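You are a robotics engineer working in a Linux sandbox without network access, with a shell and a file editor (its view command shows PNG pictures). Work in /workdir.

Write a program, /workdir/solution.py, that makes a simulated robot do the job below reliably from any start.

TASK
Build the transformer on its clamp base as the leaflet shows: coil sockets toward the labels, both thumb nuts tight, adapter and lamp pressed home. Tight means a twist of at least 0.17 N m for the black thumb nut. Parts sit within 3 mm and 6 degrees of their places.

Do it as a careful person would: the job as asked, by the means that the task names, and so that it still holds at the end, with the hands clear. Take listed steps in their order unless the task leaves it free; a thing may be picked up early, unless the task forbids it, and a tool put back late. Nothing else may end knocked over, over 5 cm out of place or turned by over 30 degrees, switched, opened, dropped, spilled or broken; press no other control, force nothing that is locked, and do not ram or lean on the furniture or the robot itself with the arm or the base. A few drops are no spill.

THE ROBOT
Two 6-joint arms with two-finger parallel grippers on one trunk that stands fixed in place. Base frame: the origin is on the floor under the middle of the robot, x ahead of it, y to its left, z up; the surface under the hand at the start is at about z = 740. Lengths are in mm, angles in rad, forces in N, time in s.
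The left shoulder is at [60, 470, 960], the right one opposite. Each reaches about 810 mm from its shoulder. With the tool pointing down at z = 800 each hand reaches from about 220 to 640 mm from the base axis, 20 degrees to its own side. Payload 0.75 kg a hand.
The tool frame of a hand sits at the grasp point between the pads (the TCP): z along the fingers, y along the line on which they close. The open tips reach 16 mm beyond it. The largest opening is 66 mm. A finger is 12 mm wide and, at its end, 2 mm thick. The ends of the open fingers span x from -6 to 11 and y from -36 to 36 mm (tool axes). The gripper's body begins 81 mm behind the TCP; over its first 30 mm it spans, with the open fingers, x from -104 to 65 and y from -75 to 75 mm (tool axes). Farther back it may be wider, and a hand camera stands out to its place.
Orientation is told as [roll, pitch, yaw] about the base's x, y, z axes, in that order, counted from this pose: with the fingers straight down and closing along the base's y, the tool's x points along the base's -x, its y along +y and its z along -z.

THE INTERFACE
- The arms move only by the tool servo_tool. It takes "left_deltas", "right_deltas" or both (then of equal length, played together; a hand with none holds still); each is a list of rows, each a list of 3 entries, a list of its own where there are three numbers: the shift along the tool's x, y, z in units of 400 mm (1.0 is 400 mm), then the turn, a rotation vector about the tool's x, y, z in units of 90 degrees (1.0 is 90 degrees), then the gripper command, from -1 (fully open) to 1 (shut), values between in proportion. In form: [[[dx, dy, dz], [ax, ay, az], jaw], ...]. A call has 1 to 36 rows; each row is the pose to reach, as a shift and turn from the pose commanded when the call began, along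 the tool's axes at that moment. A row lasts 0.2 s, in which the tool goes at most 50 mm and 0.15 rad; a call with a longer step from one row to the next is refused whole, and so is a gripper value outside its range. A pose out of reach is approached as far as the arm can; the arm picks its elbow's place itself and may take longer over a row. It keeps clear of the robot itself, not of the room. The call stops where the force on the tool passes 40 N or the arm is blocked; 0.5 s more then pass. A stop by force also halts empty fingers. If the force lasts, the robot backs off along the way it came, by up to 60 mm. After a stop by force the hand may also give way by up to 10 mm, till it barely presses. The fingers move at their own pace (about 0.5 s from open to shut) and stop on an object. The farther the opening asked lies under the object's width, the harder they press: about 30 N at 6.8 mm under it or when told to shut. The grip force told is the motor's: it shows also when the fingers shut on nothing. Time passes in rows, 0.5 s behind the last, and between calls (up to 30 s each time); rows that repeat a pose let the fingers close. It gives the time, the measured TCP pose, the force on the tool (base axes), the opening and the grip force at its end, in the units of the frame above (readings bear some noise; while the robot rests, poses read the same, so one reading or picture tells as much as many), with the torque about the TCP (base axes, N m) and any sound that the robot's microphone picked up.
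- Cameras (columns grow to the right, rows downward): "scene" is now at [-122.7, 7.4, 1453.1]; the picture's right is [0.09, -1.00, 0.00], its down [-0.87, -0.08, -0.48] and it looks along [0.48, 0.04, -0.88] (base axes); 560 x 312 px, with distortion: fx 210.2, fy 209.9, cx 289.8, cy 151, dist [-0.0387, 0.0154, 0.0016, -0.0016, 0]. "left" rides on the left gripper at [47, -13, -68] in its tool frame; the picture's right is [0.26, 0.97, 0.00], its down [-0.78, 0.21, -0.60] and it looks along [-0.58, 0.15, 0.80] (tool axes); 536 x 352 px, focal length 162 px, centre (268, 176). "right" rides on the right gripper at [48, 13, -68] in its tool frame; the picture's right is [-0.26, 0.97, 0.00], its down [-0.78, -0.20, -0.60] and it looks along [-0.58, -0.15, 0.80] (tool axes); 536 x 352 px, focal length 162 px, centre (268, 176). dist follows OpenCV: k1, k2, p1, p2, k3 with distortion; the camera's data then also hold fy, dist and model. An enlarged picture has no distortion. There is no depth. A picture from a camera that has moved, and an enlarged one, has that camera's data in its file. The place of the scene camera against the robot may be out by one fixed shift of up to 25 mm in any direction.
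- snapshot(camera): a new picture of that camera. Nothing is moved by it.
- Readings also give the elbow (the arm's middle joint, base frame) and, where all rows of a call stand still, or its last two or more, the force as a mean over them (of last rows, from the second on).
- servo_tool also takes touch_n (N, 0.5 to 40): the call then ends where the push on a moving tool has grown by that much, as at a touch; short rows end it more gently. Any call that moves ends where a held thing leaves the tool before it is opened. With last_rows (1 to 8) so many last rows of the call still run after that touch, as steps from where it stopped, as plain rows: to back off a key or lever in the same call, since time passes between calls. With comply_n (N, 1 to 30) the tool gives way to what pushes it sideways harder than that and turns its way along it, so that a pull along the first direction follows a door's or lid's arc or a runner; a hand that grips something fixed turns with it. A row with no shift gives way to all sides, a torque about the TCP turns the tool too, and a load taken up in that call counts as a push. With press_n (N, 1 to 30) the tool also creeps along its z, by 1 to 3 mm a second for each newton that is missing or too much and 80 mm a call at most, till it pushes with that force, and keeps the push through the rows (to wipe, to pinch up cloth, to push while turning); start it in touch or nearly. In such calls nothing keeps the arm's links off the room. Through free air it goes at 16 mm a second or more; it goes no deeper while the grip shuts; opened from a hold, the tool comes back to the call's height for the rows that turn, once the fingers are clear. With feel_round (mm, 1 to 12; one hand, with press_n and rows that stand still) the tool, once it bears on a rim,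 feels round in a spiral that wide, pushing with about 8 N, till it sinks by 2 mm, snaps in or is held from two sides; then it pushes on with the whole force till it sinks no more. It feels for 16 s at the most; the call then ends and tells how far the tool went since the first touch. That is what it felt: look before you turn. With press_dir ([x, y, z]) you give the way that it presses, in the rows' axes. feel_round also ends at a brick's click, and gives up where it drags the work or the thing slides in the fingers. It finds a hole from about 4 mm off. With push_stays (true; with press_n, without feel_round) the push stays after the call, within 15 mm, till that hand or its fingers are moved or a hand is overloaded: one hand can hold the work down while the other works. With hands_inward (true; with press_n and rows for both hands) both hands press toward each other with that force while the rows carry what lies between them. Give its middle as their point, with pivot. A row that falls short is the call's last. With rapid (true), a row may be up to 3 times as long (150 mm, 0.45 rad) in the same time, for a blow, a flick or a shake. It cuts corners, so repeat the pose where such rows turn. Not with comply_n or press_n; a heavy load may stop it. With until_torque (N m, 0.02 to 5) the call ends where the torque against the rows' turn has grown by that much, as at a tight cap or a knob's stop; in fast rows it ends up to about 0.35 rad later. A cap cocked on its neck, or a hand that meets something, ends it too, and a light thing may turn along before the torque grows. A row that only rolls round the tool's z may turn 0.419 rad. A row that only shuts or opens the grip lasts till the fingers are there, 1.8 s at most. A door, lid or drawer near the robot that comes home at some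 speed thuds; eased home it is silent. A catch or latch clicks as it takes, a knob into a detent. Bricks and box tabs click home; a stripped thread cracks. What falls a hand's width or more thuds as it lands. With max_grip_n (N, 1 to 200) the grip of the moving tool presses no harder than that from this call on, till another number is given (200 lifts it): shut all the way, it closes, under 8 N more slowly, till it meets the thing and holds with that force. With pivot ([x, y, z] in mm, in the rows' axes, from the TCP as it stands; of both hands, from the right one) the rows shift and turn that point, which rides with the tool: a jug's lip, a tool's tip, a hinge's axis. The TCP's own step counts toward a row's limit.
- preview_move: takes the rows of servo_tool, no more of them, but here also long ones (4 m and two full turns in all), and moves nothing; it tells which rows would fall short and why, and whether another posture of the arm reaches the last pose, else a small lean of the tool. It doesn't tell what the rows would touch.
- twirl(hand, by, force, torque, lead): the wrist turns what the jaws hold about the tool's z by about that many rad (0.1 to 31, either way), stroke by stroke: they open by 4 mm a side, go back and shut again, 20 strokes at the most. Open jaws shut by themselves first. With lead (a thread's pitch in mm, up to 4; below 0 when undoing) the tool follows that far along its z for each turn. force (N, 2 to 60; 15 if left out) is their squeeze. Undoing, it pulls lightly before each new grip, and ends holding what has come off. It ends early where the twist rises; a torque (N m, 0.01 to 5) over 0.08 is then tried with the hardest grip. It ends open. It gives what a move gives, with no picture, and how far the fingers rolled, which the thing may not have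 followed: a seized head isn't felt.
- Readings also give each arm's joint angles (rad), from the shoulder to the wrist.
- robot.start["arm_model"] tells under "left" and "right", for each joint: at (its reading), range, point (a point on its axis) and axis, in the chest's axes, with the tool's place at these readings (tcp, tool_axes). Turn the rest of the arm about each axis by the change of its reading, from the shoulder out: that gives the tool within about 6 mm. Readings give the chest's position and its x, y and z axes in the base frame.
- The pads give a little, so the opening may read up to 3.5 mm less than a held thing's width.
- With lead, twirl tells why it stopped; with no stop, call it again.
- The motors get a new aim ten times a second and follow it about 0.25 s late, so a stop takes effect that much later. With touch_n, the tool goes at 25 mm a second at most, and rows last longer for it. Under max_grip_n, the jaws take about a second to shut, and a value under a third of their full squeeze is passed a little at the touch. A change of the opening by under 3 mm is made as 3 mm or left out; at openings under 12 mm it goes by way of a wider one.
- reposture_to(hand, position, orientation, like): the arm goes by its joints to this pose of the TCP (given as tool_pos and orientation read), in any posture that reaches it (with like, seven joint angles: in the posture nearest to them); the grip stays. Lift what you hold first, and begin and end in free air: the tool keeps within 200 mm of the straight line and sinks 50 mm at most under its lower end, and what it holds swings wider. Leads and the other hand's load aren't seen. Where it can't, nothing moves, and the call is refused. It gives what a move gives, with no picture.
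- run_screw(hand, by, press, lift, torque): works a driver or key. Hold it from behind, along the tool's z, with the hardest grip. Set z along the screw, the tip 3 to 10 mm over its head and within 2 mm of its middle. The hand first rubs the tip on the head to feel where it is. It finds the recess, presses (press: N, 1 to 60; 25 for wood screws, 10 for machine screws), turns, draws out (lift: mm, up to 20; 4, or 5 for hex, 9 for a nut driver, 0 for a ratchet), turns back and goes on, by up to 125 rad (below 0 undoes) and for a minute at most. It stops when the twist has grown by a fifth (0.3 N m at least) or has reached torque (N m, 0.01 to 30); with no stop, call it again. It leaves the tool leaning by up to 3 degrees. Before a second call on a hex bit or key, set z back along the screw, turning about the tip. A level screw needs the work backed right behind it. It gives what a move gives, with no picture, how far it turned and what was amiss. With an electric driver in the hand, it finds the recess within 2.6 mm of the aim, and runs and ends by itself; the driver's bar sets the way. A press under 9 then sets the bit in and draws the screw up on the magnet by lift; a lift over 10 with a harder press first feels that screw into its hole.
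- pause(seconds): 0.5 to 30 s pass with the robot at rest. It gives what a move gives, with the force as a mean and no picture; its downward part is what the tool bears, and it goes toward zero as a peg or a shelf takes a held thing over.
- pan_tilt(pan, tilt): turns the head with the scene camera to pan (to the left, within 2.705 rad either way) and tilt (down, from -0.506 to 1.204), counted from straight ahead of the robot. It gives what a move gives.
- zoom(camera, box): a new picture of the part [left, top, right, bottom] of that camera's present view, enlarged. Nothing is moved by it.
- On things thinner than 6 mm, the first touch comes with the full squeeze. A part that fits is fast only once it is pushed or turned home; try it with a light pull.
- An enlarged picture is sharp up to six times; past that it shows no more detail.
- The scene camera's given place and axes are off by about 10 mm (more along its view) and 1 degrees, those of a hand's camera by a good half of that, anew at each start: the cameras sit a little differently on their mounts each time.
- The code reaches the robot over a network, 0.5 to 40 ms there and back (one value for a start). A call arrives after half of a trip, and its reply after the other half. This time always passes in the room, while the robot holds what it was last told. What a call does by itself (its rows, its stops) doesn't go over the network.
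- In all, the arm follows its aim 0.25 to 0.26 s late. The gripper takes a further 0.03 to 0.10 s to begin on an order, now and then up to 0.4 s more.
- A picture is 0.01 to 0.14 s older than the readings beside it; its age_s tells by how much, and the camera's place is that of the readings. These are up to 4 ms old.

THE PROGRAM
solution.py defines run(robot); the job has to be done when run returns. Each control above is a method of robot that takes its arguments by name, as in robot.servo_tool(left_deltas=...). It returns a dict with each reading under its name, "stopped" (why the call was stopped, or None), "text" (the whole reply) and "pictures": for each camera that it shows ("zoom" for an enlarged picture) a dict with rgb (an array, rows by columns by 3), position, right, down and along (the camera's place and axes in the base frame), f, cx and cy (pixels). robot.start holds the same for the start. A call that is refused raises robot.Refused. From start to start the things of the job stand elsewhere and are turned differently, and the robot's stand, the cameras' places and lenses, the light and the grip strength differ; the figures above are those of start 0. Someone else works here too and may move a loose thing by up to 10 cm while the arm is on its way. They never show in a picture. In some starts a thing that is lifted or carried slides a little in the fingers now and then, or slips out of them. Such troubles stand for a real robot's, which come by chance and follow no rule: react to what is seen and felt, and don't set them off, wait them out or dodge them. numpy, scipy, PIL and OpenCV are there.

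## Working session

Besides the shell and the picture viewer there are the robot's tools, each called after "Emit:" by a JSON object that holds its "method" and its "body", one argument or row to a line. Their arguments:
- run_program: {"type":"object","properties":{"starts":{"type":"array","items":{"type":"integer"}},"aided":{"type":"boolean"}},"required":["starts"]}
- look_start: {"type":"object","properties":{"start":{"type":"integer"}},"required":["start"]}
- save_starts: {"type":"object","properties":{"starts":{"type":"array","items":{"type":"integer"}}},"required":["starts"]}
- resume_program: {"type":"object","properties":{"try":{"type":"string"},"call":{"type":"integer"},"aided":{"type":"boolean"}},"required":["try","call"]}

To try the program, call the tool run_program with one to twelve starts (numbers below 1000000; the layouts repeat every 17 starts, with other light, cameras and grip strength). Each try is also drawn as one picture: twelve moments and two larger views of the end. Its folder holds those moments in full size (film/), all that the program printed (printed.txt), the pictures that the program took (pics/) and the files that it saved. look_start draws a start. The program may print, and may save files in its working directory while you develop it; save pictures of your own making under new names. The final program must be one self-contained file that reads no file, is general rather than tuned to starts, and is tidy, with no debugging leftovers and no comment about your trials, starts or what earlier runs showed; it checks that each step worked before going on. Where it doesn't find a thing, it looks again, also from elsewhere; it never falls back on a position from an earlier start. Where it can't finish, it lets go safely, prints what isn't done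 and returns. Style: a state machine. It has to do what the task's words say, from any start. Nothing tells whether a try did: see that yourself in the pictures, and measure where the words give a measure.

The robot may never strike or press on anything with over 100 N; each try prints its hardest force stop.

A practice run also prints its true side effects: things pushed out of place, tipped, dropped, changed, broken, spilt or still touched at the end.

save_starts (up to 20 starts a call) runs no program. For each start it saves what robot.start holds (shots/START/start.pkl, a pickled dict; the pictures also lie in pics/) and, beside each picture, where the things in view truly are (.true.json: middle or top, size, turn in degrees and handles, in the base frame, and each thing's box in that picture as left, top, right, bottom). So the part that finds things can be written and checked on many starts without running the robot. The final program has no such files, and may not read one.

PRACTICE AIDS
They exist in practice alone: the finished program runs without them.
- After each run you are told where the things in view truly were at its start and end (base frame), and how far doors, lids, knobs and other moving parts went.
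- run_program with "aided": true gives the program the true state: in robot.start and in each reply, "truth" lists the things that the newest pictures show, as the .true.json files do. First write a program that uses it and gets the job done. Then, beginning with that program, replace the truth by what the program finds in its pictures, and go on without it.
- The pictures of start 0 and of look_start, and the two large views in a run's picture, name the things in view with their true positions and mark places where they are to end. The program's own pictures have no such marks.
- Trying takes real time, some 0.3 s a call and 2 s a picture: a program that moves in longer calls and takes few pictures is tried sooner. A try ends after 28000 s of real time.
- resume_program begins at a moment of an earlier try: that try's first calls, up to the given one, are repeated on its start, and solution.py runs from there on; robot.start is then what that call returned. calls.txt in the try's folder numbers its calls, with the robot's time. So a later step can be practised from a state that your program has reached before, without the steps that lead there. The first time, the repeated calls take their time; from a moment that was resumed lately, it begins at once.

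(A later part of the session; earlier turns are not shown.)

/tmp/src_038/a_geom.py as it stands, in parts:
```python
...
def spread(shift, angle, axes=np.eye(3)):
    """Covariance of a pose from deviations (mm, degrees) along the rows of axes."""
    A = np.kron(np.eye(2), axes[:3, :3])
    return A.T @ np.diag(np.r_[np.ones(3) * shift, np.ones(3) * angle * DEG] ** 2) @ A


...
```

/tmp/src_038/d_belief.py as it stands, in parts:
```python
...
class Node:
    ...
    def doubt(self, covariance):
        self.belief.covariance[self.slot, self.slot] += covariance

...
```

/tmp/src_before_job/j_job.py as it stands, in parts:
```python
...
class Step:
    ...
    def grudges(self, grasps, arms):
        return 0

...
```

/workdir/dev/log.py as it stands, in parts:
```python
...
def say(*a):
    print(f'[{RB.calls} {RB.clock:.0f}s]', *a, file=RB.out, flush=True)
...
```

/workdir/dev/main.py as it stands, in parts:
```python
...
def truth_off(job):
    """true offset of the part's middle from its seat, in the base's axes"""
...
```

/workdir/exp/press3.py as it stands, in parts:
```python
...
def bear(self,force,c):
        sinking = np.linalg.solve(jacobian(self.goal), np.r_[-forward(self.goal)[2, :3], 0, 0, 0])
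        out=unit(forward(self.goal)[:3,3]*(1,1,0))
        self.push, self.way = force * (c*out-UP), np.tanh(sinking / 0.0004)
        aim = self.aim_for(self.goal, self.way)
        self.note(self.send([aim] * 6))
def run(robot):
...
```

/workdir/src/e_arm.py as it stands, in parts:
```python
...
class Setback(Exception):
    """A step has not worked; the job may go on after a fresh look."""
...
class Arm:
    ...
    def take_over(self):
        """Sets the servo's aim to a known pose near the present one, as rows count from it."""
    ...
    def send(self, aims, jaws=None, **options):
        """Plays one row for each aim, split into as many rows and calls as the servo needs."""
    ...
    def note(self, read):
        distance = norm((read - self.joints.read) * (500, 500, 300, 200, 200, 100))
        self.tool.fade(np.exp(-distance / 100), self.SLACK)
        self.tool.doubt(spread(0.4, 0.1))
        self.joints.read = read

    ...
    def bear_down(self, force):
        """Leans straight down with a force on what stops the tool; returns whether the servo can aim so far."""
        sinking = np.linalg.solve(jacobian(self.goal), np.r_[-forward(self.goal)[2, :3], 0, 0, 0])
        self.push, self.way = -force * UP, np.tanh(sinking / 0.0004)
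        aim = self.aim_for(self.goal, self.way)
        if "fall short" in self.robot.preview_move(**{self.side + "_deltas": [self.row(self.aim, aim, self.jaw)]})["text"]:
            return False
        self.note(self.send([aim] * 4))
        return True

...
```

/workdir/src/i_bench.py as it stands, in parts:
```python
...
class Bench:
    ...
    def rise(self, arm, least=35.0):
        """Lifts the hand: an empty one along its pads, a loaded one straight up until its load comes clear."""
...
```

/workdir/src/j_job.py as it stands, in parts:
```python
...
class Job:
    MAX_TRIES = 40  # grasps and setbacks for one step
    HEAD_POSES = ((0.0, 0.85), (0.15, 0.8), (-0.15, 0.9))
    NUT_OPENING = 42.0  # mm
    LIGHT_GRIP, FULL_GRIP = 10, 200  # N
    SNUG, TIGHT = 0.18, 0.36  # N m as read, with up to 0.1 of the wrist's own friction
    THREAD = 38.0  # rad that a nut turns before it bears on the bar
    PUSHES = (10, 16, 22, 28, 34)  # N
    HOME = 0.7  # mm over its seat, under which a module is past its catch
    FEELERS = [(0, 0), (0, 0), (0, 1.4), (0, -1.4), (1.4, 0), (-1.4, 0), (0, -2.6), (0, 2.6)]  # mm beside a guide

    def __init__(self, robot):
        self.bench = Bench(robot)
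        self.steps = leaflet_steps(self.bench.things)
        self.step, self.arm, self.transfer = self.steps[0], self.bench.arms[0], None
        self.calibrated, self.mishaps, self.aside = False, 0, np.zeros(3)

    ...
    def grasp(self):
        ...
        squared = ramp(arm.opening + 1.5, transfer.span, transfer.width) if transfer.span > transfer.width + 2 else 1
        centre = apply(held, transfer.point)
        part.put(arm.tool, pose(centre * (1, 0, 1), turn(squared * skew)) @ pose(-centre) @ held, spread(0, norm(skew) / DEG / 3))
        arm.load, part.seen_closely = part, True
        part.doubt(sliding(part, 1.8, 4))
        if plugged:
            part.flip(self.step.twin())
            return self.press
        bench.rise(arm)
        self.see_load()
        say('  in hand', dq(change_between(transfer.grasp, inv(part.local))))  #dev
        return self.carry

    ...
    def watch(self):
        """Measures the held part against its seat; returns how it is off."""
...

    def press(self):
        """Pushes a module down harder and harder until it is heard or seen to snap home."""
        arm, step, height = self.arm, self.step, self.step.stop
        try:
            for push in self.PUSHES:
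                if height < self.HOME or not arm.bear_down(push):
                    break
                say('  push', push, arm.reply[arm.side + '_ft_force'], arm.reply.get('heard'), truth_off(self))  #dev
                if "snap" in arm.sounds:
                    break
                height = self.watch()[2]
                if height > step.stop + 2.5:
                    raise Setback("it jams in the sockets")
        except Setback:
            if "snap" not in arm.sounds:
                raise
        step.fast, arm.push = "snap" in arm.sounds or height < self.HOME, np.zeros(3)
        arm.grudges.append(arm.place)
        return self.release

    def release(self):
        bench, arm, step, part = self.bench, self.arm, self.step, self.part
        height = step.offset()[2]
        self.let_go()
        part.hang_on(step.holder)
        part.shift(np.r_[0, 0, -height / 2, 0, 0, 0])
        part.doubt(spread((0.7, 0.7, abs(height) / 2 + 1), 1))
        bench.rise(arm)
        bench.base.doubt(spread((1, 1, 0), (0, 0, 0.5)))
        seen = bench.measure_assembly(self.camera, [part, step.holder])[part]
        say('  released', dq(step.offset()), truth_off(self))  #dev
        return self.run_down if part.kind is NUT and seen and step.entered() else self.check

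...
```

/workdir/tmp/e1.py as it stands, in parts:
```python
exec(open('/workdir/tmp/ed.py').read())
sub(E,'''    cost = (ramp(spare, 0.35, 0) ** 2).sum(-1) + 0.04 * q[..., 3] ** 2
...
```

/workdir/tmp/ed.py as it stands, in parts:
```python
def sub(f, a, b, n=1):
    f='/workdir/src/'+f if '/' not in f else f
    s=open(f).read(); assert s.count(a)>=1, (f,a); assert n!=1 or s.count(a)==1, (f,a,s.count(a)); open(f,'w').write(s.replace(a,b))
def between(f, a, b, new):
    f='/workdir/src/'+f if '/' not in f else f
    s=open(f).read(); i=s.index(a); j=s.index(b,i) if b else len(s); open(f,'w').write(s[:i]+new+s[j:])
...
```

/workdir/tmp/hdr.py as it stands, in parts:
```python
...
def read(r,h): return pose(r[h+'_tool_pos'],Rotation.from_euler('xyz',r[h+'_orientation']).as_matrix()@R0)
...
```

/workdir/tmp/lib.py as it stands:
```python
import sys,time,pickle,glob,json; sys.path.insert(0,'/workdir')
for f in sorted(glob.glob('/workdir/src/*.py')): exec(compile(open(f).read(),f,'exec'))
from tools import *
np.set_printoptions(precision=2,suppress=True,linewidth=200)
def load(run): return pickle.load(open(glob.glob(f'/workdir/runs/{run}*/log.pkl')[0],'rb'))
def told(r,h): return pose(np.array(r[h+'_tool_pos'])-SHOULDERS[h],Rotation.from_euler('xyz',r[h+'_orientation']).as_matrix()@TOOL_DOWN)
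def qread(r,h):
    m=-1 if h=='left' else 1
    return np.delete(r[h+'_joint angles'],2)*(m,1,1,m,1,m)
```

Emit:
{"method": "resume_program", "body": {
  "try": "043_start83",
  "call": 750,
  "aided": true
}}

```text
start 83: the program ran to its end; ended at 850 s after 15 calls; force stops 0; side effects: tf adapter is still touched; tf adapter does not stay where it was left; picture: runs/047_start83/film.png
truly, at the start (base frame, mm): horseshoe core middle [620.0, 308.0, 750.0], turned 87.0 degrees; iron yoke middle [397.0, 285.0, 759.0], turned -73.0 degrees; clamp bar middle [522.0, 265.0, 764.0], turned -90.0 degrees; blue coil middle [411.0, -174.0, 771.0], turned -98.0 degrees; red coil middle [362.0, -91.0, 771.0], turned -82.0 degrees; black thumb nut middle [302.0, 156.0, 756.0], turned 57.0 degrees; black thumb nut middle [332.0, -260.0, 747.0], turned 123.0 degrees; coax adapter middle [431.0, -250.0, 754.0], turned -14.0 degrees; white lamp module middle [600.0, -170.0, 748.0], turned -3.0 degrees; clamp base middle [445.0, 70.0, 813.0], turned -90.0 degrees; transformer kit board middle [435.0, 70.0, 754.0], turned -90.0 degrees
truly, at the end (base frame, mm): horseshoe core middle [444.0, 69.0, 798.0], turned 90.0 degrees; iron yoke middle [443.0, 69.0, 843.0], turned -90.0 degrees; clamp bar middle [445.0, 69.0, 858.0], turned 90.0 degrees; blue coil middle [432.0, 105.0, 805.0], turned -90.0 degrees; red coil middle [432.0, 35.0, 805.0], turned -90.0 degrees; black thumb nut middle [445.0, 152.0, 871.0], turned 32.0 degrees; black thumb nut middle [445.0, -12.0, 871.0], turned -87.0 degrees; coax adapter middle [408.0, 105.0, 820.0], turned 90.0 degrees; white lamp module middle [600.0, -170.0, 748.0], turned -3.0 degrees; clamp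 base middle [445.0, 70.0, 813.0], turned -90.0 degrees; transformer kit board middle [435.0, 70.0, 754.0], turned -90.0 degrees; transformer leaflet middle [752.0, 136.0, 873.0], turned -97.0 degrees
10 None [0.3, 3.5, 13.1] [-0.6  1.4  5.4  0.5  0.2 -0.3] [408.0, 106.0, 821.0] [795.0, 847.0] 2 coil [431.0, 105.0, 805.0] [782.0, 828.0] 2
16 None [0.6, -0.5, 18.7] [-0.5  1.4  4.8  0.5  0.1 -0.3] [408.0, 106.0, 821.0] [795.0, 847.0] 2 coil [431.0, 105.0, 805.0] [782.0, 828.0] 2
22 None [-0.6, 0.4, 23.5] [-0.5  1.4  4.7  0.4  0.1 -0.4] [408.0, 106.0, 821.0] [795.0, 847.0] 2 coil [431.0, 105.0, 805.0] [782.0, 828.0] 2
28 None [-0.8, -1.3, 26.0] [-0.3  1.2  4.1  0.2 -0.1 -0.5] [408.0, 105.0, 820.0] [794.0, 847.0] 2 coil [432.0, 105.0, 805.0] [782.0, 828.0] 2
34 None [-3.1, 6.3, 25.6] [-0.3  0.3  4.  -1.4  0.  -0.5] [408.0, 105.0, 820.0] [794.0, 846.0] 1 coil [432.0, 105.0, 805.0] [781.0, 828.0] 2
```

```bash
cd /workdir; python - <<'E'
exec(open('/workdir/tmp/lib2.py').read())
import collections,re
C=collections.Counter()
for d in sorted(glob.glob('/workdir/runs/04[23]_*')):
    log=load(os.path.basename(d))
    for i,l in enumerate(log):
        t=l[2].get('text','')
        for m in re.finditer(r'heard[^\n]*',t): C[l[0],m.group(0)[:60],bool(l[2].get('heard'))]+=1
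for k,v in C.most_common(): print(k,v)
log=load('042_start66'); print(log[879][2]['text'][:900]); print([ (i,log[i][0],log[i][2].get('clock')) for i in range(876,885)])
E
```

```text
('servo_tool', 'heard: snap', True) 44
clock: 988.2
left_tool_pos: [398.3, 110.8, 823.6]
left_orientation: [0.014, 0.632, -3.123]
left_ft_force: [2.9, -4.1, 18.2]
left_mean force: [4.9, -6.36, 18.66]
left_wrist_torque: [-0.1, -0.37, -0.29]
left_gripper_width: 33.0
left_finger_force: 23.1
left_joint angles: [1.019, 0.525, 0.0, 1.798, -0.929, 0.679, -1.403]
left_elbow: [165.9, 297.9, 1189.9]
right_tool_pos: [293.3, -464.1, 1077.7]
right_orientation: [0.066, 0.012, -0.106]
right_ft_force: [1.9, 0.2, 0.7]
right_mean force: [2.18, -0.21, 0.28]
right_wrist_torque: [-0.01, -0.03, -0.01]
right_gripper_width: 40.0
right_finger_force: 0.0
right_joint angles: [-0.031, -0.41, 0.0, 1.92, 0.066, 1.639, 0.079]
right_elbow: [-4.8, -468.1, 1259.1]
left joints allow a turn about the tool's z of: [1.571, -4.363]
chest position: [-0.2, -0.3, 959.9]
chest axes: [[1.0, 0.0, 0.0002], [0.0, 1.0, 0.0002], [-0.0002, -0.0002, 1.0]]
head pan, tilt: [0.0
[(876, 'zoom', None), (877, 'zoom', None), (878, 'preview_move', None), (879, 'servo_tool', 988.2), (880, 'zoom', None), (881, 'zoom', None), (882, 'servo_tool', 989.9), (883, 'servo_tool', 991.6), (884, 'zoom', None)]
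```

```bash
cd /workdir; cat > tmp/p1.py <<'E'
exec(open('/workdir/tmp/ed.py').read())
between(J,'    def press(self):','    def release(self):','''    def press(self):
        """Pushes a module down harder and harder until it is heard to snap home, or seen at home under the hardest push."""
        arm, step = self.arm, self.step
        height, jammed = step.stop, False
        with contextlib.suppress(Setback):
            for push in self.PUSHES:
                if jammed or not arm.bear_down(push):
                    break
                say('  push', push, arm.reply[arm.side + '_ft_force'], arm.reply.get('heard'), truth_off(self))  #dev
                if "snap" in arm.sounds:
                    break
                height = self.watch()[2]
                jammed = height > step.stop + 2.5
        if jammed:
            raise Setback("it jams in the sockets")
        step.fast, arm.push = "snap" in arm.sounds or height < self.HOME, np.zeros(3)
        arm.grudges.append(arm.place)
        return self.release

''')
sub(J,'''        bench.rise(arm)
        bench.base.doubt(spread((1, 1, 0), (0, 0, 0.5)))''','''        bench.rise(arm)
        if not arm.synced:
            arm.take_over()
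        bench.base.doubt(spread((1, 1, 0), (0, 0, 0.5)))''')
sub(E,'self.note(self.send([aim] * 4))','self.note(self.send([aim] * 6))')
sub(J,'HOME = 0.7  #','HOME = 0.4  #')
E
python tmp/p1.py; grep -n "def press" -A24 src/j_job.py | head -30; cat tmp/ed.py; grep -n "cannot reach" -B12 -A6 runs/043_start75/trace.txt | grep -v "  fit " | cut -c1-170
```

```text
471:    def press(self):
472-        """Pushes a module down harder and harder until it is heard to snap home, or seen at home under the hardest push."""
473-        arm, step = self.arm, self.step
474-        height, jammed = step.stop, False
475-        with contextlib.suppress(Setback):
476-            for push in self.PUSHES:
477-                if jammed or not arm.bear_down(push):
478-                    break
479-                say('  push', push, arm.reply[arm.side + '_ft_force'], arm.reply.get('heard'), truth_off(self))  #dev
480-                if "snap" in arm.sounds:
481-                    break
482-                height = self.watch()[2]
483-                jammed = height > step.stop + 2.5
484-        if jammed:
485-            raise Setback("it jams in the sockets")
486-        step.fast, arm.push = "snap" in arm.sounds or height < self.HOME, np.zeros(3)
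487-        arm.grudges.append(arm.place)
488-        return self.release
489-
490-    def release(self):
491-        bench, arm, step, part = self.bench, self.arm, self.step, self.part
492-        height = step.offset()[2]
493-        self.let_go()
494-        part.hang_on(step.holder)
495-        part.shift(np.r_[0, 0, -height / 2, 0, 0, 0])
def sub(f, a, b, n=1):
    f='/workdir/src/'+f if '/' not in f else f
    s=open(f).read(); assert s.count(a)>=1, (f,a); assert n!=1 or s.count(a)==1, (f,a,s.count(a)); open(f,'w').write(s.replace(a,b))
def between(f, a, b, new):
    f='/workdir/src/'+f if '/' not in f else f
    s=open(f).read(); i=s.index(a); j=s.index(b,i) if b else len(s); open(f,'w').write(s[:i]+new+s[j:])
A,B,C,D,E,F,G,H,I,J='a_geom.py b_parts.py c_vision.py d_belief.py e_arm.py f_plan.py g_eyes.py h_search.py i_bench.py j_job.py'.split()
205-[141 159s]   off seat [ 2.7 -0.4 48.4 -0.8 -0.4  0. ] F [-1.5, -1.1, 4.8] T[ 4. -2. 51.] y-1 t2
212-[144 161s]   off seat [ 2.  -0.5 49.3 -0.5 -0.5 -0.2] F [-9.1, -11.9, 8.9] T[ 3. -0. 50.] y-1 t1
213:[144 161s] SETBACK blue coil the right arm cannot reach
214-[144 161s] == recover (287)
217-[148 163s] == carry (291)
218-[148 163s] == set_down (291)
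```

```bash
cd /workdir && ls && wc -l src/* && cat final.sh build.sh tmp/res.sh && ls runs | tail -5
```

```text
__pycache__
build.sh
cases
dev
exp
final.sh
pics
runs
shots
solution.py
src
start0
tmp
tools.py
   202 src/a_geom.py
   190 src/b_parts.py
   220 src/c_vision.py
   118 src/d_belief.py
   361 src/e_arm.py
   412 src/f_plan.py
    62 src/g_eyes.py
   197 src/h_search.py
   237 src/i_bench.py
   635 src/j_job.py
  2634 total
#!/bin/bash
cd /workdir && cat src/*.py | grep -v '#dev$' > solution.py && python -m py_compile solution.py && wc -l solution.py && grep -n 'say(\|say_fit\|truth' solution.py
#!/bin/bash
# usage: build.sh [extra files]
cd /workdir && cat src/*.py "$@" > solution.py && python -m py_compile solution.py && wc -l solution.py
#!/bin/bash
# usage: res.sh RUN/ck_NNNN | none
cd /workdir; if [ "$1" = none ]; then v=None; else v="'$1'"; fi
sed -i "s#^RESUME = .*#RESUME = $v#" dev/main.py; ./build.sh dev/log.py dev/main.py
043_start87
044_start83
045_start66
046_start66
047_start83
```

```bash
cd /workdir && cat src/j_job.py
```

```text
# ---------------------------------------------------------------------------
# The leaflet's steps
# ---------------------------------------------------------------------------

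class Step:
    """A part, the thing that takes it, and its seat on that thing.

    depth: the height over the seat at which it enters its guide.  stop: the height at which it stands
    until it is fastened.  play: how far it is usually off when seated, and slack: how far it may seem
    to be, in mm and degrees.  layer: it covers lower layers.  lean: how far the hand aims past the stop."""

    def __init__(self, part, holder, seat, depth, play, slack, layer=None, stop=0.0, lean=2.0):
        self.part, self.holder, self.seat = part, holder, pose(seat)
        self.depth, self.play, self.slack, self.layer, self.stop, self.lean = depth, play, slack, layer, stop, lean
        self.fast, self.done, self.misplaced = False, False, False
        self.tries, self.turned = 0, 0.0

    @property
    def goal(self):
        return self.holder.place @ self.seat

    @property
    def built(self):
        return self.part.known and self.part.parent is self.holder

    def twin(self):
        """Of the turns that leave the part the same, the one that brings it nearest to its seat."""
        return max(self.part.kind.twins, key=lambda R: np.trace(self.goal[:3, :3].T @ self.part.place[:3, :3] @ R))

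    def offset(self):
        """How the part is off its seat, along the seat's axes."""
        off = change_between(self.goal, self.part.place @ pose(rotation=self.twin()))
        off[5] *= self.part.kind is not NUT
        return off

    def near(self):
        off = self.offset()
        return norm(off[:2]) < 10 and norm(off[3:]) < 12 * DEG and -8 < off[2] < self.depth + 3

    def entered(self):
        if self.fast or self.turned > 2 * np.pi:
            return self.near()
        off = self.offset()
        return (norm(off[:2]) < self.slack[0] and abs(off[5]) < self.slack[1] * DEG and norm(off[3:5]) < 6 * DEG
                and -5 < off[2] < max(self.depth - 3, 2))

    def confirm(self):
        """Takes in that the part is in its guide, and notes whether that completes the step."""
        self.part.flip(self.twin())
        height = self.offset()[2]
        self.done = height < (3.5 if self.fast else 0.8 if self.stop else 2) and (self.fast or self.part.kind is not NUT)
        if self.done or self.stop:
            (shift, yaw), tilt = self.play, 1 if self.stop else 0.15
            self.part.tie(self.seat, spread((shift, shift, 0.2 if self.done else 6), (tilt, tilt, yaw)))

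    def lose(self):
        self.part.hang_on(None)
        self.fast, self.done = False, False

    def covers(self, other):
        return self.built and None not in (self.layer, other.layer) and self.layer > other.layer

    def awkwardness(self, T):
        """A cost for tool poses at the seat: what is screwed or pressed is best held and seen from above."""
        lean = np.arccos(np.clip(-T[:, 2, 2], -1, 1))
        return (lean ** 2 + 2.5 * ramp(T[:, 2, 0], -0.6, -1)) * bool(self.stop)


def leaflet_steps(things):
    _, _, base, red, blue, bar, core, yoke, lamp, adapter, *nuts = things
    return [Step(core, base, (0, 0, POCKET_FLOOR + 35), 19, (0.5, 0.5), (4, 4), layer=0),
            Step(blue, core, (-LEG_X, 0, 7), 50, (0.5, 2), (4, 7), layer=1),
            Step(red, core, (LEG_X, 0, 7), 50, (0.5, 2), (4, 7), layer=1),
            Step(yoke, core, (0, 0, 45), 0, (3, 5), (1.7, 3), layer=2),
            Step(bar, base, (0, 0, 109), 24, (0.6, 0.4), (4, 2.5), layer=3, lean=-1),  # leaning on it would shift the yoke
            Step(nuts[0], base, (-POST_X, 0, 121.5), 14, (0.3, 60), (4, 1), stop=5.5),
            Step(nuts[1], base, (POST_X, 0, 121.5), 14, (0.3, 60), (4, 1), stop=5.5),
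            Step(adapter, blue, (0, SOCKET_Y, 11.5), 15, (0.5, 1), (4, 7), stop=6),
            Step(lamp, red, (0, SOCKET_Y, 11.5), 15, (0.5, 1), (4, 7), stop=6)]


# ---------------------------------------------------------------------------
# The job: a state machine. Each state is a method that returns the next one.
# ---------------------------------------------------------------------------

class Job:
    MAX_TRIES = 40  # grasps and setbacks for one step
    HEAD_POSES = ((0.0, 0.85), (0.15, 0.8), (-0.15, 0.9))
    NUT_OPENING = 42.0  # mm
    LIGHT_GRIP, FULL_GRIP = 10, 200  # N
    SNUG, TIGHT = 0.18, 0.36  # N m as read, with up to 0.1 of the wrist's own friction
    THREAD = 38.0  # rad that a nut turns before it bears on the bar
    PUSHES = (10, 16, 22, 28, 34)  # N
    HOME = 0.4  # mm over its seat, under which a module is past its catch
    FEELERS = [(0, 0), (0, 0), (0, 1.4), (0, -1.4), (1.4, 0), (-1.4, 0), (0, -2.6), (0, 2.6)]  # mm beside a guide

    def __init__(self, robot):
        self.bench = Bench(robot)
        self.steps = leaflet_steps(self.bench.things)
        self.step, self.arm, self.transfer = self.steps[0], self.bench.arms[0], None
        self.calibrated, self.mishaps, self.aside = False, 0, np.zeros(3)

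    @property
    def part(self):
        return self.step.part

    @property
    def camera(self):
        return self.bench.eyes[self.arm]

    @property
    def target(self):
        """The tool's pose at which it takes the part."""
        return self.part.place @ self.transfer.grasp

    def after_setback(self, state, trouble):
        print(f"{self.part.name}: {trouble}")
        self.step.tries += 1
        self.mishaps += 1
        if state in (self.approach, self.grasp):
            self.arm.grudges.append(self.target)
        if state == self.finish:
            return self.report
        if state == self.give_up:
            return self.finish
        return self.recover if self.step.tries <= self.MAX_TRIES else self.give_up

    # Looking and deciding

    def start(self):
        for arm in self.bench.arms:
            arm.take_over()
        return self.search

    def search(self):
        """Looks over the table with the arms out of the way, and closer for what the next step needs."""
        bench = self.bench
        for arm in bench.arms:
            bench.park(arm)
        if not bench.board.known:
            bench.aim_head(*self.HEAD_POSES[self.step.tries % len(self.HEAD_POSES)])
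        bench.survey()
        if not bench.board.known:
            raise Setback("the board is not in sight")
        if bench.base.known and not self.calibrated:
            for arm in bench.arms[::-1]:
                bench.calibrate(arm)
            self.calibrated = True
        self.pick_step()
        for thing in (bench.base, self.part):
            if not thing.known and not bench.hunt(thing):
                bench.decoys.clear()
                raise Setback(f"the {thing.name} is not in sight")
        return self.check

    def check(self):
        """Looks from close by whether the part put on last sits in its place, and the loose yoke in its own."""
        bench = self.bench
        clamped = any(step.turned for step in self.steps)
        verdicts = {step: [] for step in self.steps
                    if step.built and (not step.done or step.part.kind is YOKE and not clamped)}
        for step in verdicts:
            step.part.doubt(spread(1.2, 1.2))
        looks = 0
        for arm, yaw in itertools.product(sorted(bench.arms, key=lambda arm: arm is not self.arm), (25, 65, -10)):
            unsure = [step for step, said in verdicts.items() if "in" not in said and len(said) < 2]
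            if not unsure or looks == 4:
                break
            parts = [step.part for step in unsure]
            if bench.view_from(arm, np.mean([part.middle for part in parts], 0), 180, yaw, leans=(30, 45, 15, 0)):
                looks += 1
                seen = bench.measure_assembly(bench.eyes[arm], [bench.base] + parts)
                if seen[bench.base] == 0:
                    raise Setback("the base is not where it was")
                say('  check', *[f'{s.part.name} {seen[s.part] and round(seen[s.part], 2)} {dq(s.offset())}' for s in unsure], truth_off(self))  #dev
                for step in unsure:
                    if seen[step.part] == 0:
                        verdicts[step].append("gone")
                    elif (seen[step.part] or 0) > 0.38:
                        verdicts[step].append("in" if step.entered() else "off")
        for step, said in verdicts.items():
            if "in" in said or not said and step.entered():
                step.confirm()
            elif len(said) > 1 or not step.done:
                step.lose()
                step.misplaced = step.part.known = "off" in said
        return self.choose

    def pick_step(self):
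        """Takes up the first step that is not done; a post gets the nearest nut that is free."""
        self.step = step = next((step for step in self.steps if not step.done), self.step)
        if step.part.kind is NUT and not step.built:
            rival = next(other for other in self.steps if other.part.kind is NUT and other is not step)
            distances = [norm(nut.middle - step.goal[:3, 3]) if nut.known else np.inf for nut in (step.part, rival.part)]
            if distances[1] < distances[0] and not rival.built:
                step.part, rival.part = rival.part, step.part

    def choose(self):
        """Decides what to do next, and with which hand and grasp."""
        bench = self.bench
        self.pick_step()
        step = self.step
        if step.done:
            return self.finish
        step.tries += 1
        if step.tries > self.MAX_TRIES:
            return self.give_up
        if not (self.part.known and bench.base.known and self.calibrated):
            return self.search
        if not step.built and not step.misplaced and step.near():
            self.part.hang_on(step.holder)
            return self.check
        if self.part.kind is NUT and step.built:
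            return self.run_down
        bench.lay_on_ground(self.part)
        in_the_way = [other for other in self.steps if other.covers(step)]
        self.step = in_the_way[-1] if in_the_way else step
        space = Space(bench.others(self.part))
        self.transfer = not in_the_way and plan_transfer(space, bench.arms, step) or plan_removal(space, bench.arms, self.part)
        if not self.transfer:
            return self.inspect
        self.arm, self.mishaps = self.transfer.arm, 0
        say(self.part.name, self.arm.side, 'at', pq(self.part.place), 'grasp', pq(self.transfer.grasp), 'rest', self.transfer.rest is not None and pq(self.transfer.rest))  #dev
        return self.approach

    def inspect(self):
        """Takes a close look at a part that seems to lie where no hand can take it."""
        bench, point = self.bench, self.part.middle
        self.step.lose()
        for arm in sorted(bench.arms, key=lambda arm: norm(arm.root.place[:3, 3] - point)):
            if bench.view_from(arm, point, 200, (30, 75, -10)[self.step.tries % 3]):
                self.find_nearby(arm)
                return self.choose
        self.part.known = False
        raise Setback("it is out of reach")

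    def find_nearby(self, arm, seen=0.0):
        """Searches around the place where the part was expected and so much of its outline was seen."""
        bench, part, point = self.bench, self.part, self.part.middle
        favourites = [(part.place, spread(1, 2))] if seen else []
        part.known = bench.locate_near(arm, part, point, part.shape.radius + 40, favourites) or seen > 0.45
        if not part.known:
            bench.decoys.append((part.kind, point))
            raise Setback("it is not where it was")

    # Picking up

    def approach(self):
        """Hovers over the part and makes sure that it lies as planned."""
        bench, arm, part = self.bench, self.arm, self.part
        bench.make_room_for(arm)
        space, planned = Space(bench.others()), part.place
        at_part = arm.posture_for(self.target)
        for height in (55, 75, 100, 130, 165):
            hover = raised(at_part, height)
            points, room = body(arm, hover[None], FULL_OPENING)
            if not space.cramped(points, room + 6).any():
                break
        arm.travel(plan_path(space, arm, hover))
        arm.set_jaw(FULL_OPENING)
        part.doubt(spread((2, 2, 0.3), (1, 1, 3), planned))
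        bench.lay_on_ground(part)
        seen = bench.measure(self.camera, [part])[0] or 0
        if seen < (0.42 if part.seen_closely else 0.65):
            self.step.lose()
            self.find_nearby(arm, seen)
        moved = change_between(planned, part.place)
        return self.grasp if norm(moved[:3]) < 3 and norm(moved[3:]) < 5 * DEG else self.choose

    def grasp(self):
        bench, arm, part, transfer = self.bench, self.arm, self.part, self.transfer
        arm.set_jaw(transfer.opening)
        bench.go(arm, shifted(self.target, 35 * UP))
        bench.see_fingers(arm)
        for height in (16, 0, 0):
            if bench.measure(self.camera, [part], least=0.2)[0] == 0:
                raise Setback("it is not where it was")
            target = shifted(self.target, height * UP)
            say('  off', dq(change_between(target, arm.place)))  #dev
            if norm(change_between(target, arm.place)[:3]) > 2:
                arm.slide(target, 7, free=height > 0, dwell=1)
        if norm(change_between(target, arm.place)[:3]) > 9:
            raise Setback("the hand does not get to it")
        arm.set_jaw(0, max_grip_n=self.FULL_GRIP)
        say('  width', arm.opening, transfer.width, arm.reply[arm.side + '_finger_force'])  #dev
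        if not transfer.width - 4.5 < arm.opening < transfer.span + 2:
            raise Setback("it is not between the fingers")
        plugged = self.step.built and self.step.stop
        self.step.lose()
        self.step.misplaced, self.step.turned, self.aside, arm.sounds = False, 0.0, np.zeros(3), ""
        held = inv(arm.place) @ part.place
        skew = np.cross(held[:3, :3] @ transfer.axis, Y_AXIS)
        squared = ramp(arm.opening + 1.5, transfer.span, transfer.width) if transfer.span > transfer.width + 2 else 1
        centre = apply(held, transfer.point)
        part.put(arm.tool, pose(centre * (1, 0, 1), turn(squared * skew)) @ pose(-centre) @ held, spread(0, norm(skew) / DEG / 3))
        arm.load, part.seen_closely = part, True
        part.doubt(sliding(part, 1.8, 4))
        if plugged:
            part.flip(self.step.twin())
            return self.press
        bench.rise(arm)
        self.see_load()
        say('  in hand', dq(change_between(transfer.grasp, inv(part.local))))  #dev
        return self.carry

    def holds_part(self):
        return self.arm.load is not None and self.arm.opening > self.transfer.width - 4.5

    def see_load(self, around=None):
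        """Measures how the part sits in the fingers, and in the same picture the assembly around a thing."""
        bench, part = self.bench, self.part
        if not self.holds_part():
< truncated lines 315-323 >
...[0] == 0:
                raise Setback("it has slid in the fingers")
        return seen

    def holds_firmly(self):
        """Whether the pads still cover enough of a part that is to be turned or pressed."""
        off = apply(self.part.local, self.transfer.point) - apply(inv(self.transfer.grasp), self.transfer.point)
        return not self.step.stop or (abs(off[0]) < 4.5 and off[2] < 4.5)

    # Putting down

    def carry(self):
        """Decides where the part can go with the grasp that the hand truly has."""
        arm, part, step, transfer = self.arm, self.part, self.step, self.transfer
        space, grasp = Space(self.bench.others()), inv(part.local)
        if transfer.to_seat and self.mishaps < 2 and self.holds_firmly():
            goals = np.array([step.goal @ pose(rotation=twin) @ grasp for twin in part.kind.twins])
            costs = posture_costs(space, arm, goals, arm.weight, transfer.span + RELEASE_PLAY, step.depth + 14, lenient=True)
            if np.isfinite(costs.min()):
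                twin = part.kind.twins[(costs + step.awkwardness(goals)).argmin()]
                part.flip(twin.T)
                transfer.grasp, transfer.point = pose(rotation=twin) @ transfer.grasp, twin @ transfer.point
                return self.align
        now, hand_down = part.place[:3, :3], TOOL_DOWN @ part.local[:3, :3]
        usual, *unusual = (nearest_twin(part.kind, R, hand_down) for R in part.kind.rests)
        toppling = [rot_x(angle * DEG) for angle in (50, 130, 230, 310) if part.kind is BAR]  # it then falls flat
        planned = [] if transfer.rest is None else [transfer.rest]
        for places in itertools.chain([planned], (resting_places(space, part.kind, turns) for turns in ([usual], toppling, unusual) if turns)):
            if places:
                costs = posture_costs(space, arm, np.array(places) @ grasp, arm.weight, transfer.span + RELEASE_PLAY, 30, lenient=True)
                if np.isfinite(costs.min()):
                    transfer.to_seat, transfer.rest = False, places[costs.argmin()]
                    return self.set_down
        return self.abandon

    def set_down(self):
        bench, arm, part, rest = self.bench, self.arm, self.part, self.transfer.rest
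        bench.go(arm, shifted(rest, 20 * UP) @ inv(part.local))
        self.see_load()
        view = View(self.camera.enlarge(self.camera.size / 2, 1), self.camera.gain)
        for thing in (bench.board, bench.base):
            bench.fit(self.camera, view, thing)
        arm.slide(shifted(rest, 5 * UP) @ inv(part.local), 7, dwell=1)
        arm.slide(shifted(rest, -2 * UP) @ inv(part.local), 3, free=False, dwell=1)
        self.let_go()
        part.put(None, pose(np.r_[part.place[:2, 3], rest[2, 3]], rest[:3, :3]), spread((2, 2, 0.3), (1, 1, 4), rest))
        bench.rise(arm)
        part.known = bench.measure(self.camera, [part])[0] != 0
        return self.choose

    def abandon(self):
        """Lowers the part onto the freest spot of the board, and lets it settle as it will."""
        bench, arm, part = self.bench, self.arm, self.part
        space, options = Space(bench.others()), []
        hand, room = hand_skin(arm.side, 2 * round(arm.opening / 2))
        points, room = np.vstack([apply(part.local, part.kind.skin), hand]), np.r_[np.full(len(part.kind.skin), 3), room]
        for R in [arm.place[:3, :3]] + [rot_z(yaw) @ rot_y(-0.3) @ TOOL_DOWN @ rot_z(roll) for yaw in SIDES for roll in (0, 1.5, 3)]:
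            for x, y in itertools.product(range(260, 560, 30), range(-260, 261, 30)):
                T = pose((x, y, 0), R)
                T[2, 3] = (space.grown(apply(T, points), room) - apply(T, points)[:, 2]).max()
                fall = apply(T @ part.local, part.kind.skin)[:, 2].min() - BOARD_TOP
                options.append((strain(arm.posture_for(T), 0.08) + abs(fall) / 3 + np.hypot(x - 380, y) / 60, T))
        for _, T in sorted(options, key=lambda option: option[0])[:60:5]:
            with contextlib.suppress(Setback):
                bench.go(arm, shifted(T, 15 * UP))
                arm.slide(T, 4, free=False, dwell=1)
                break
        self.let_go()
        part.known = False
        bench.rise(arm)
        return self.search

    def let_go(self):
        self.arm.set_jaw(self.transfer.span + RELEASE_PLAY)
        self.part.hang_on(None)
        self.arm.load = None

    # Fitting a part into its seat

    def tool_at(self, height):
        """The tool's pose that holds the part so high over its seat."""
        return self.step.goal @ pose(height * UP + self.aside) @ inv(self.part.local)

    def watch(self):
        """Measures the held part against its seat; returns how it is off."""
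        bench, step = self.bench, self.step
        near = self.see_load(step.holder)
        far = bench.measure_assembly(bench.head, [self.part, step.holder], [self.part])
        if not any(seen[thing] for seen in (near, far) for thing in (bench.base, step.holder)):
            raise Setback("the base is not where it was")
        say('  off seat', dq(step.offset()), 'F', self.arm.reply[self.arm.side + '_ft_force'], truth_off(self))  #dev
        return step.offset()

    def hover(self, *heights, free=False):
        """Holds the part at each of the heights over the mouth of its guide; free tells that it starts untouched."""
        for k, height in enumerate(heights):
            self.arm.slide(self.tool_at(self.step.depth + height), 4, free=free or k > 0, dwell=1)
            self.watch()

    def align(self):
        """Brings the part right over the mouth of its guide."""
        bench, arm, step = self.bench, self.arm, self.step
        self.aside = np.zeros(3)
        bench.go(arm, self.tool_at(step.depth + 16))
        before = self.part.local
        self.watch()
        slid = change_between(before, self.part.local)
        if norm(slid[:3]) > 5 or norm(slid[3:]) > 6 * DEG:
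            return self.carry
        if not any(node is step.holder and np.allclose(T, step.seat) for node, T, _ in self.part.haunts):
            self.part.haunts += [(step.holder, shifted(step.seat, height * UP), spread((2, 2, 3), 4))
                                 for height in {0, step.stop, step.depth}]
        self.hover(9, 5, 2, free=True)
        return self.insert if step.depth else self.land

    def land(self):
        """Sets a part that has no guide down on its seat, again and again until it lands true."""
        for attempt in range(8):
            self.arm.slide(self.tool_at(-1.5), 4, free=False, dwell=1)
            off = self.watch()
            if norm(off[:2]) < 0.7 + 0.1 * attempt and off[2] < 1.5 and self.step.entered():
                return self.release
            self.aside[:2] = np.clip(self.aside[:2] - 0.4 * off[:2], -1.5, 1.5)
            self.hover(5, 2)
        raise Setback("it does not land true")

    def insert(self):
        arm, step = self.arm, self.step
        if not any(self.feel_into_guide(k) for k in range(len(self.FEELERS))):
            raise Setback("it comes down on the rim")
        arm.slide(self.tool_at(step.stop - step.lean), 4, free=False, dwell=1)
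        height = self.watch()[2]
        if not step.entered() or not step.stop and height > max(step.depth / 4, 2):
            raise Setback("it does not go down")
        return self.press if self.part.kind in (ADAPTER, LAMP) else self.release

    def feel_into_guide(self, attempt):
        """Lowers the part gently at or beside the mouth of its guide; returns whether it goes in."""
        arm, step = self.arm, self.step
        if attempt:
            self.aside = np.r_[self.FEELERS[attempt], 0.0]
            self.hover(5, 2)
        for sunk in (6,) if step.stop else (6, 9):
            arm.slide(self.tool_at(step.depth - sunk), 2, free=False, dwell=1)
            if self.watch()[2] > step.depth - sunk + 3.5:
                return False
        return True

    def press(self):
        """Pushes a module down harder and harder until it is heard to snap home, or seen at home under the hardest push."""
        arm, step = self.arm, self.step
        height, jammed = step.stop, False
        with contextlib.suppress(Setback):
            for push in self.PUSHES:
                if jammed or not arm.bear_down(push):
                    break
                say('  push', push, arm.reply[arm.side + '_ft_force'], arm.reply.get('heard'), truth_off(self))  #dev
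                if "snap" in arm.sounds:
                    break
                height = self.watch()[2]
                jammed = height > step.stop + 2.5
        if jammed:
            raise Setback("it jams in the sockets")
        step.fast, arm.push = "snap" in arm.sounds or height < self.HOME, np.zeros(3)
        arm.grudges.append(arm.place)
        return self.release

    def release(self):
        bench, arm, step, part = self.bench, self.arm, self.step, self.part
        height = step.offset()[2]
        self.let_go()
        part.hang_on(step.holder)
        part.shift(np.r_[0, 0, -height / 2, 0, 0, 0])
        part.doubt(spread((0.7, 0.7, abs(height) / 2 + 1), 1))
        bench.rise(arm)
        if not arm.synced:
            arm.take_over()
        bench.base.doubt(spread((1, 1, 0), (0, 0, 0.5)))
        seen = bench.measure_assembly(self.camera, [part, step.holder])[part]
        say('  released', dq(step.offset()), truth_off(self))  #dev
        return self.run_down if part.kind is NUT and seen and step.entered() else self.check

    # Screwing a nut

    def centre_on_nut(self, roll):
        """Brings the open fingers around the nut, with the last joint at the angle roll."""
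        bench, arm, nut = self.bench, self.arm, self.part
        for _ in range(5):
            nut.doubt(spread((0, 0, 0.5), 0))
            if bench.measure_assembly(self.camera, [bench.base, nut])[nut] == 0:
                raise Setback("it is not on its stud")
            T = turning_pose(arm, nut) @ pose(rotation=rot_z(roll))
            off = change_between(T, arm.place)
            if norm(off[:2]) < 0.9 and abs(off[2]) < 1.2:
                break
            arm.slide(shifted(T, 8 * UP * (off[2] < -15)), 5, dwell=1)

    def grip_nut(self, roll, force):
        """Shuts the fingers on the nut's head; again if that draws them up or down toward the bar."""
        for _ in range(4):
            self.centre_on_nut(roll)
            self.arm.set_jaw(0, max_grip_n=force)
            drawn = change_between(turning_pose(self.arm, self.part), self.arm.place)[2]
            say('  gripped', round(drawn, 1), self.arm.opening)  #dev
            if 20.5 < self.arm.opening < 26 and abs(drawn) < 3.5:
                return
            self.arm.squeeze(self.NUT_OPENING)
        raise Setback("it is not between the fingers")

    def turn_nut(self, roll):
        """Turns the last joint to the angle roll; returns the twist that the nut then bears."""
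        self.step.turned += roll - self.arm.posture[5]
        self.arm.roll(roll)
        if not 12 < self.arm.opening < 26:
            raise Setback("it has slipped from the fingers")
        return self.arm.twist

    def run_down(self):
        """Spins the nut down its stud in long strokes with a light grip, until it is close over the bar."""
        bench, step, nut = self.bench, self.step, self.part
        if step.turned > 2.5 * self.THREAD:
            return self.give_up
        step.fast = False
        step.confirm()
        self.arm = arm = min(bench.arms, key=lambda arm: norm(arm.root.place[:2, 3] - nut.middle[:2]))
        bench.make_room_for(arm)
        bench.go(arm, shifted(turning_pose(arm, nut) @ pose(rotation=rot_z(-2)), 25 * UP))
        arm.set_jaw(self.NUT_OPENING)
        bench.see_fingers(arm)
        snug = False
        while step.turned < self.THREAD - 5 and not snug:
            self.grip_nut(-2, self.LIGHT_GRIP)
            snug, step.tries = self.turn_nut(2) > self.SNUG, 0
            say('  stroke twist', round(arm.twist, 2), arm.opening, 'h', step.offset()[2].round(1), truth_off(self))  #dev
            arm.squeeze(self.NUT_OPENING)
            arm.roll(-2)
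            nut.shift(np.r_[-0.6 * UP, 0, 0, 0])
        return self.tighten

    def tighten(self):
        """Turns the nut on in small steps with the full grip, until it has twice resisted firmly."""
        arm = self.arm
        for _ in range(8):
            arm.roll(-1.3)
            self.grip_nut(-1.3, self.FULL_GRIP)
            twists, angle = [0], -1.3
            while angle < 1.3 and not self.step.fast:
                angle += 0.07 if max(twists[-2:]) > self.SNUG else 0.2
                twists.append(self.turn_nut(angle))
                self.step.fast = sum(twist > self.TIGHT for twist in twists) >= 2
            say('  tighten', np.round(twists[1:], 2), arm.opening, arm.reply.get('heard'), 'h', self.step.offset()[2].round(1), truth_off(self))  #dev
            arm.squeeze(self.NUT_OPENING)
            if self.step.fast:
                self.bench.rise(arm)
                return self.check
        raise Setback("it does not get tight")

    # Setbacks and the end

    def recover(self):
        """Frees the hand; then tries again with the part that it holds, or takes a fresh look."""
        bench, arm = self.bench, self.arm
        arm.push = np.zeros(3)
        if self.holds_part():
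            if self.mishaps == 2:
                arm.grudges.append(arm.place)
            with contextlib.suppress(Setback):
                bench.rise(arm, 15)
            arm.take_over()
            if self.mishaps > 5:
                return self.abandon
            if bench.measure(bench.head, [bench.base])[0] == 0:
                bench.locate(bench.head, bench.head.panorama(bench.WORK_AREA, 1150), bench.base)
                bench.base.known = True
            self.see_load()
            return self.carry
        if arm.load:
            arm.load.hang_on(None)
            arm.load.known, arm.load = False, None
        if arm.jaw < arm.opening - 1:
            arm.squeeze(min(arm.opening + GRASP_PLAY, FULL_OPENING))
        if arm.place[2, 3] < BOARD_TOP + 180:
            with contextlib.suppress(Setback):
                bench.rise(arm)
        for arm in bench.arms:
            if not arm.synced:
                arm.take_over()
        return self.search

    def give_up(self):
        if self.holds_part():
            self.bench.rise(self.arm, 15)
            self.abandon()
        return self.finish

    def finish(self):
        for arm in self.bench.arms:
            self.bench.park(arm)
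        return self.report

    def report(self):
        undone = [step.part.name for step in self.steps if not step.done]
        print("Not done: " + ", ".join(undone) if undone else "The transformer is built.")


def run(robot):
    job = Job(robot)
    state = job.start
    while state:
        try:
            state = state()
        except (Setback, robot.Refused) as trouble:
            state = job.after_setback(state, trouble)
```

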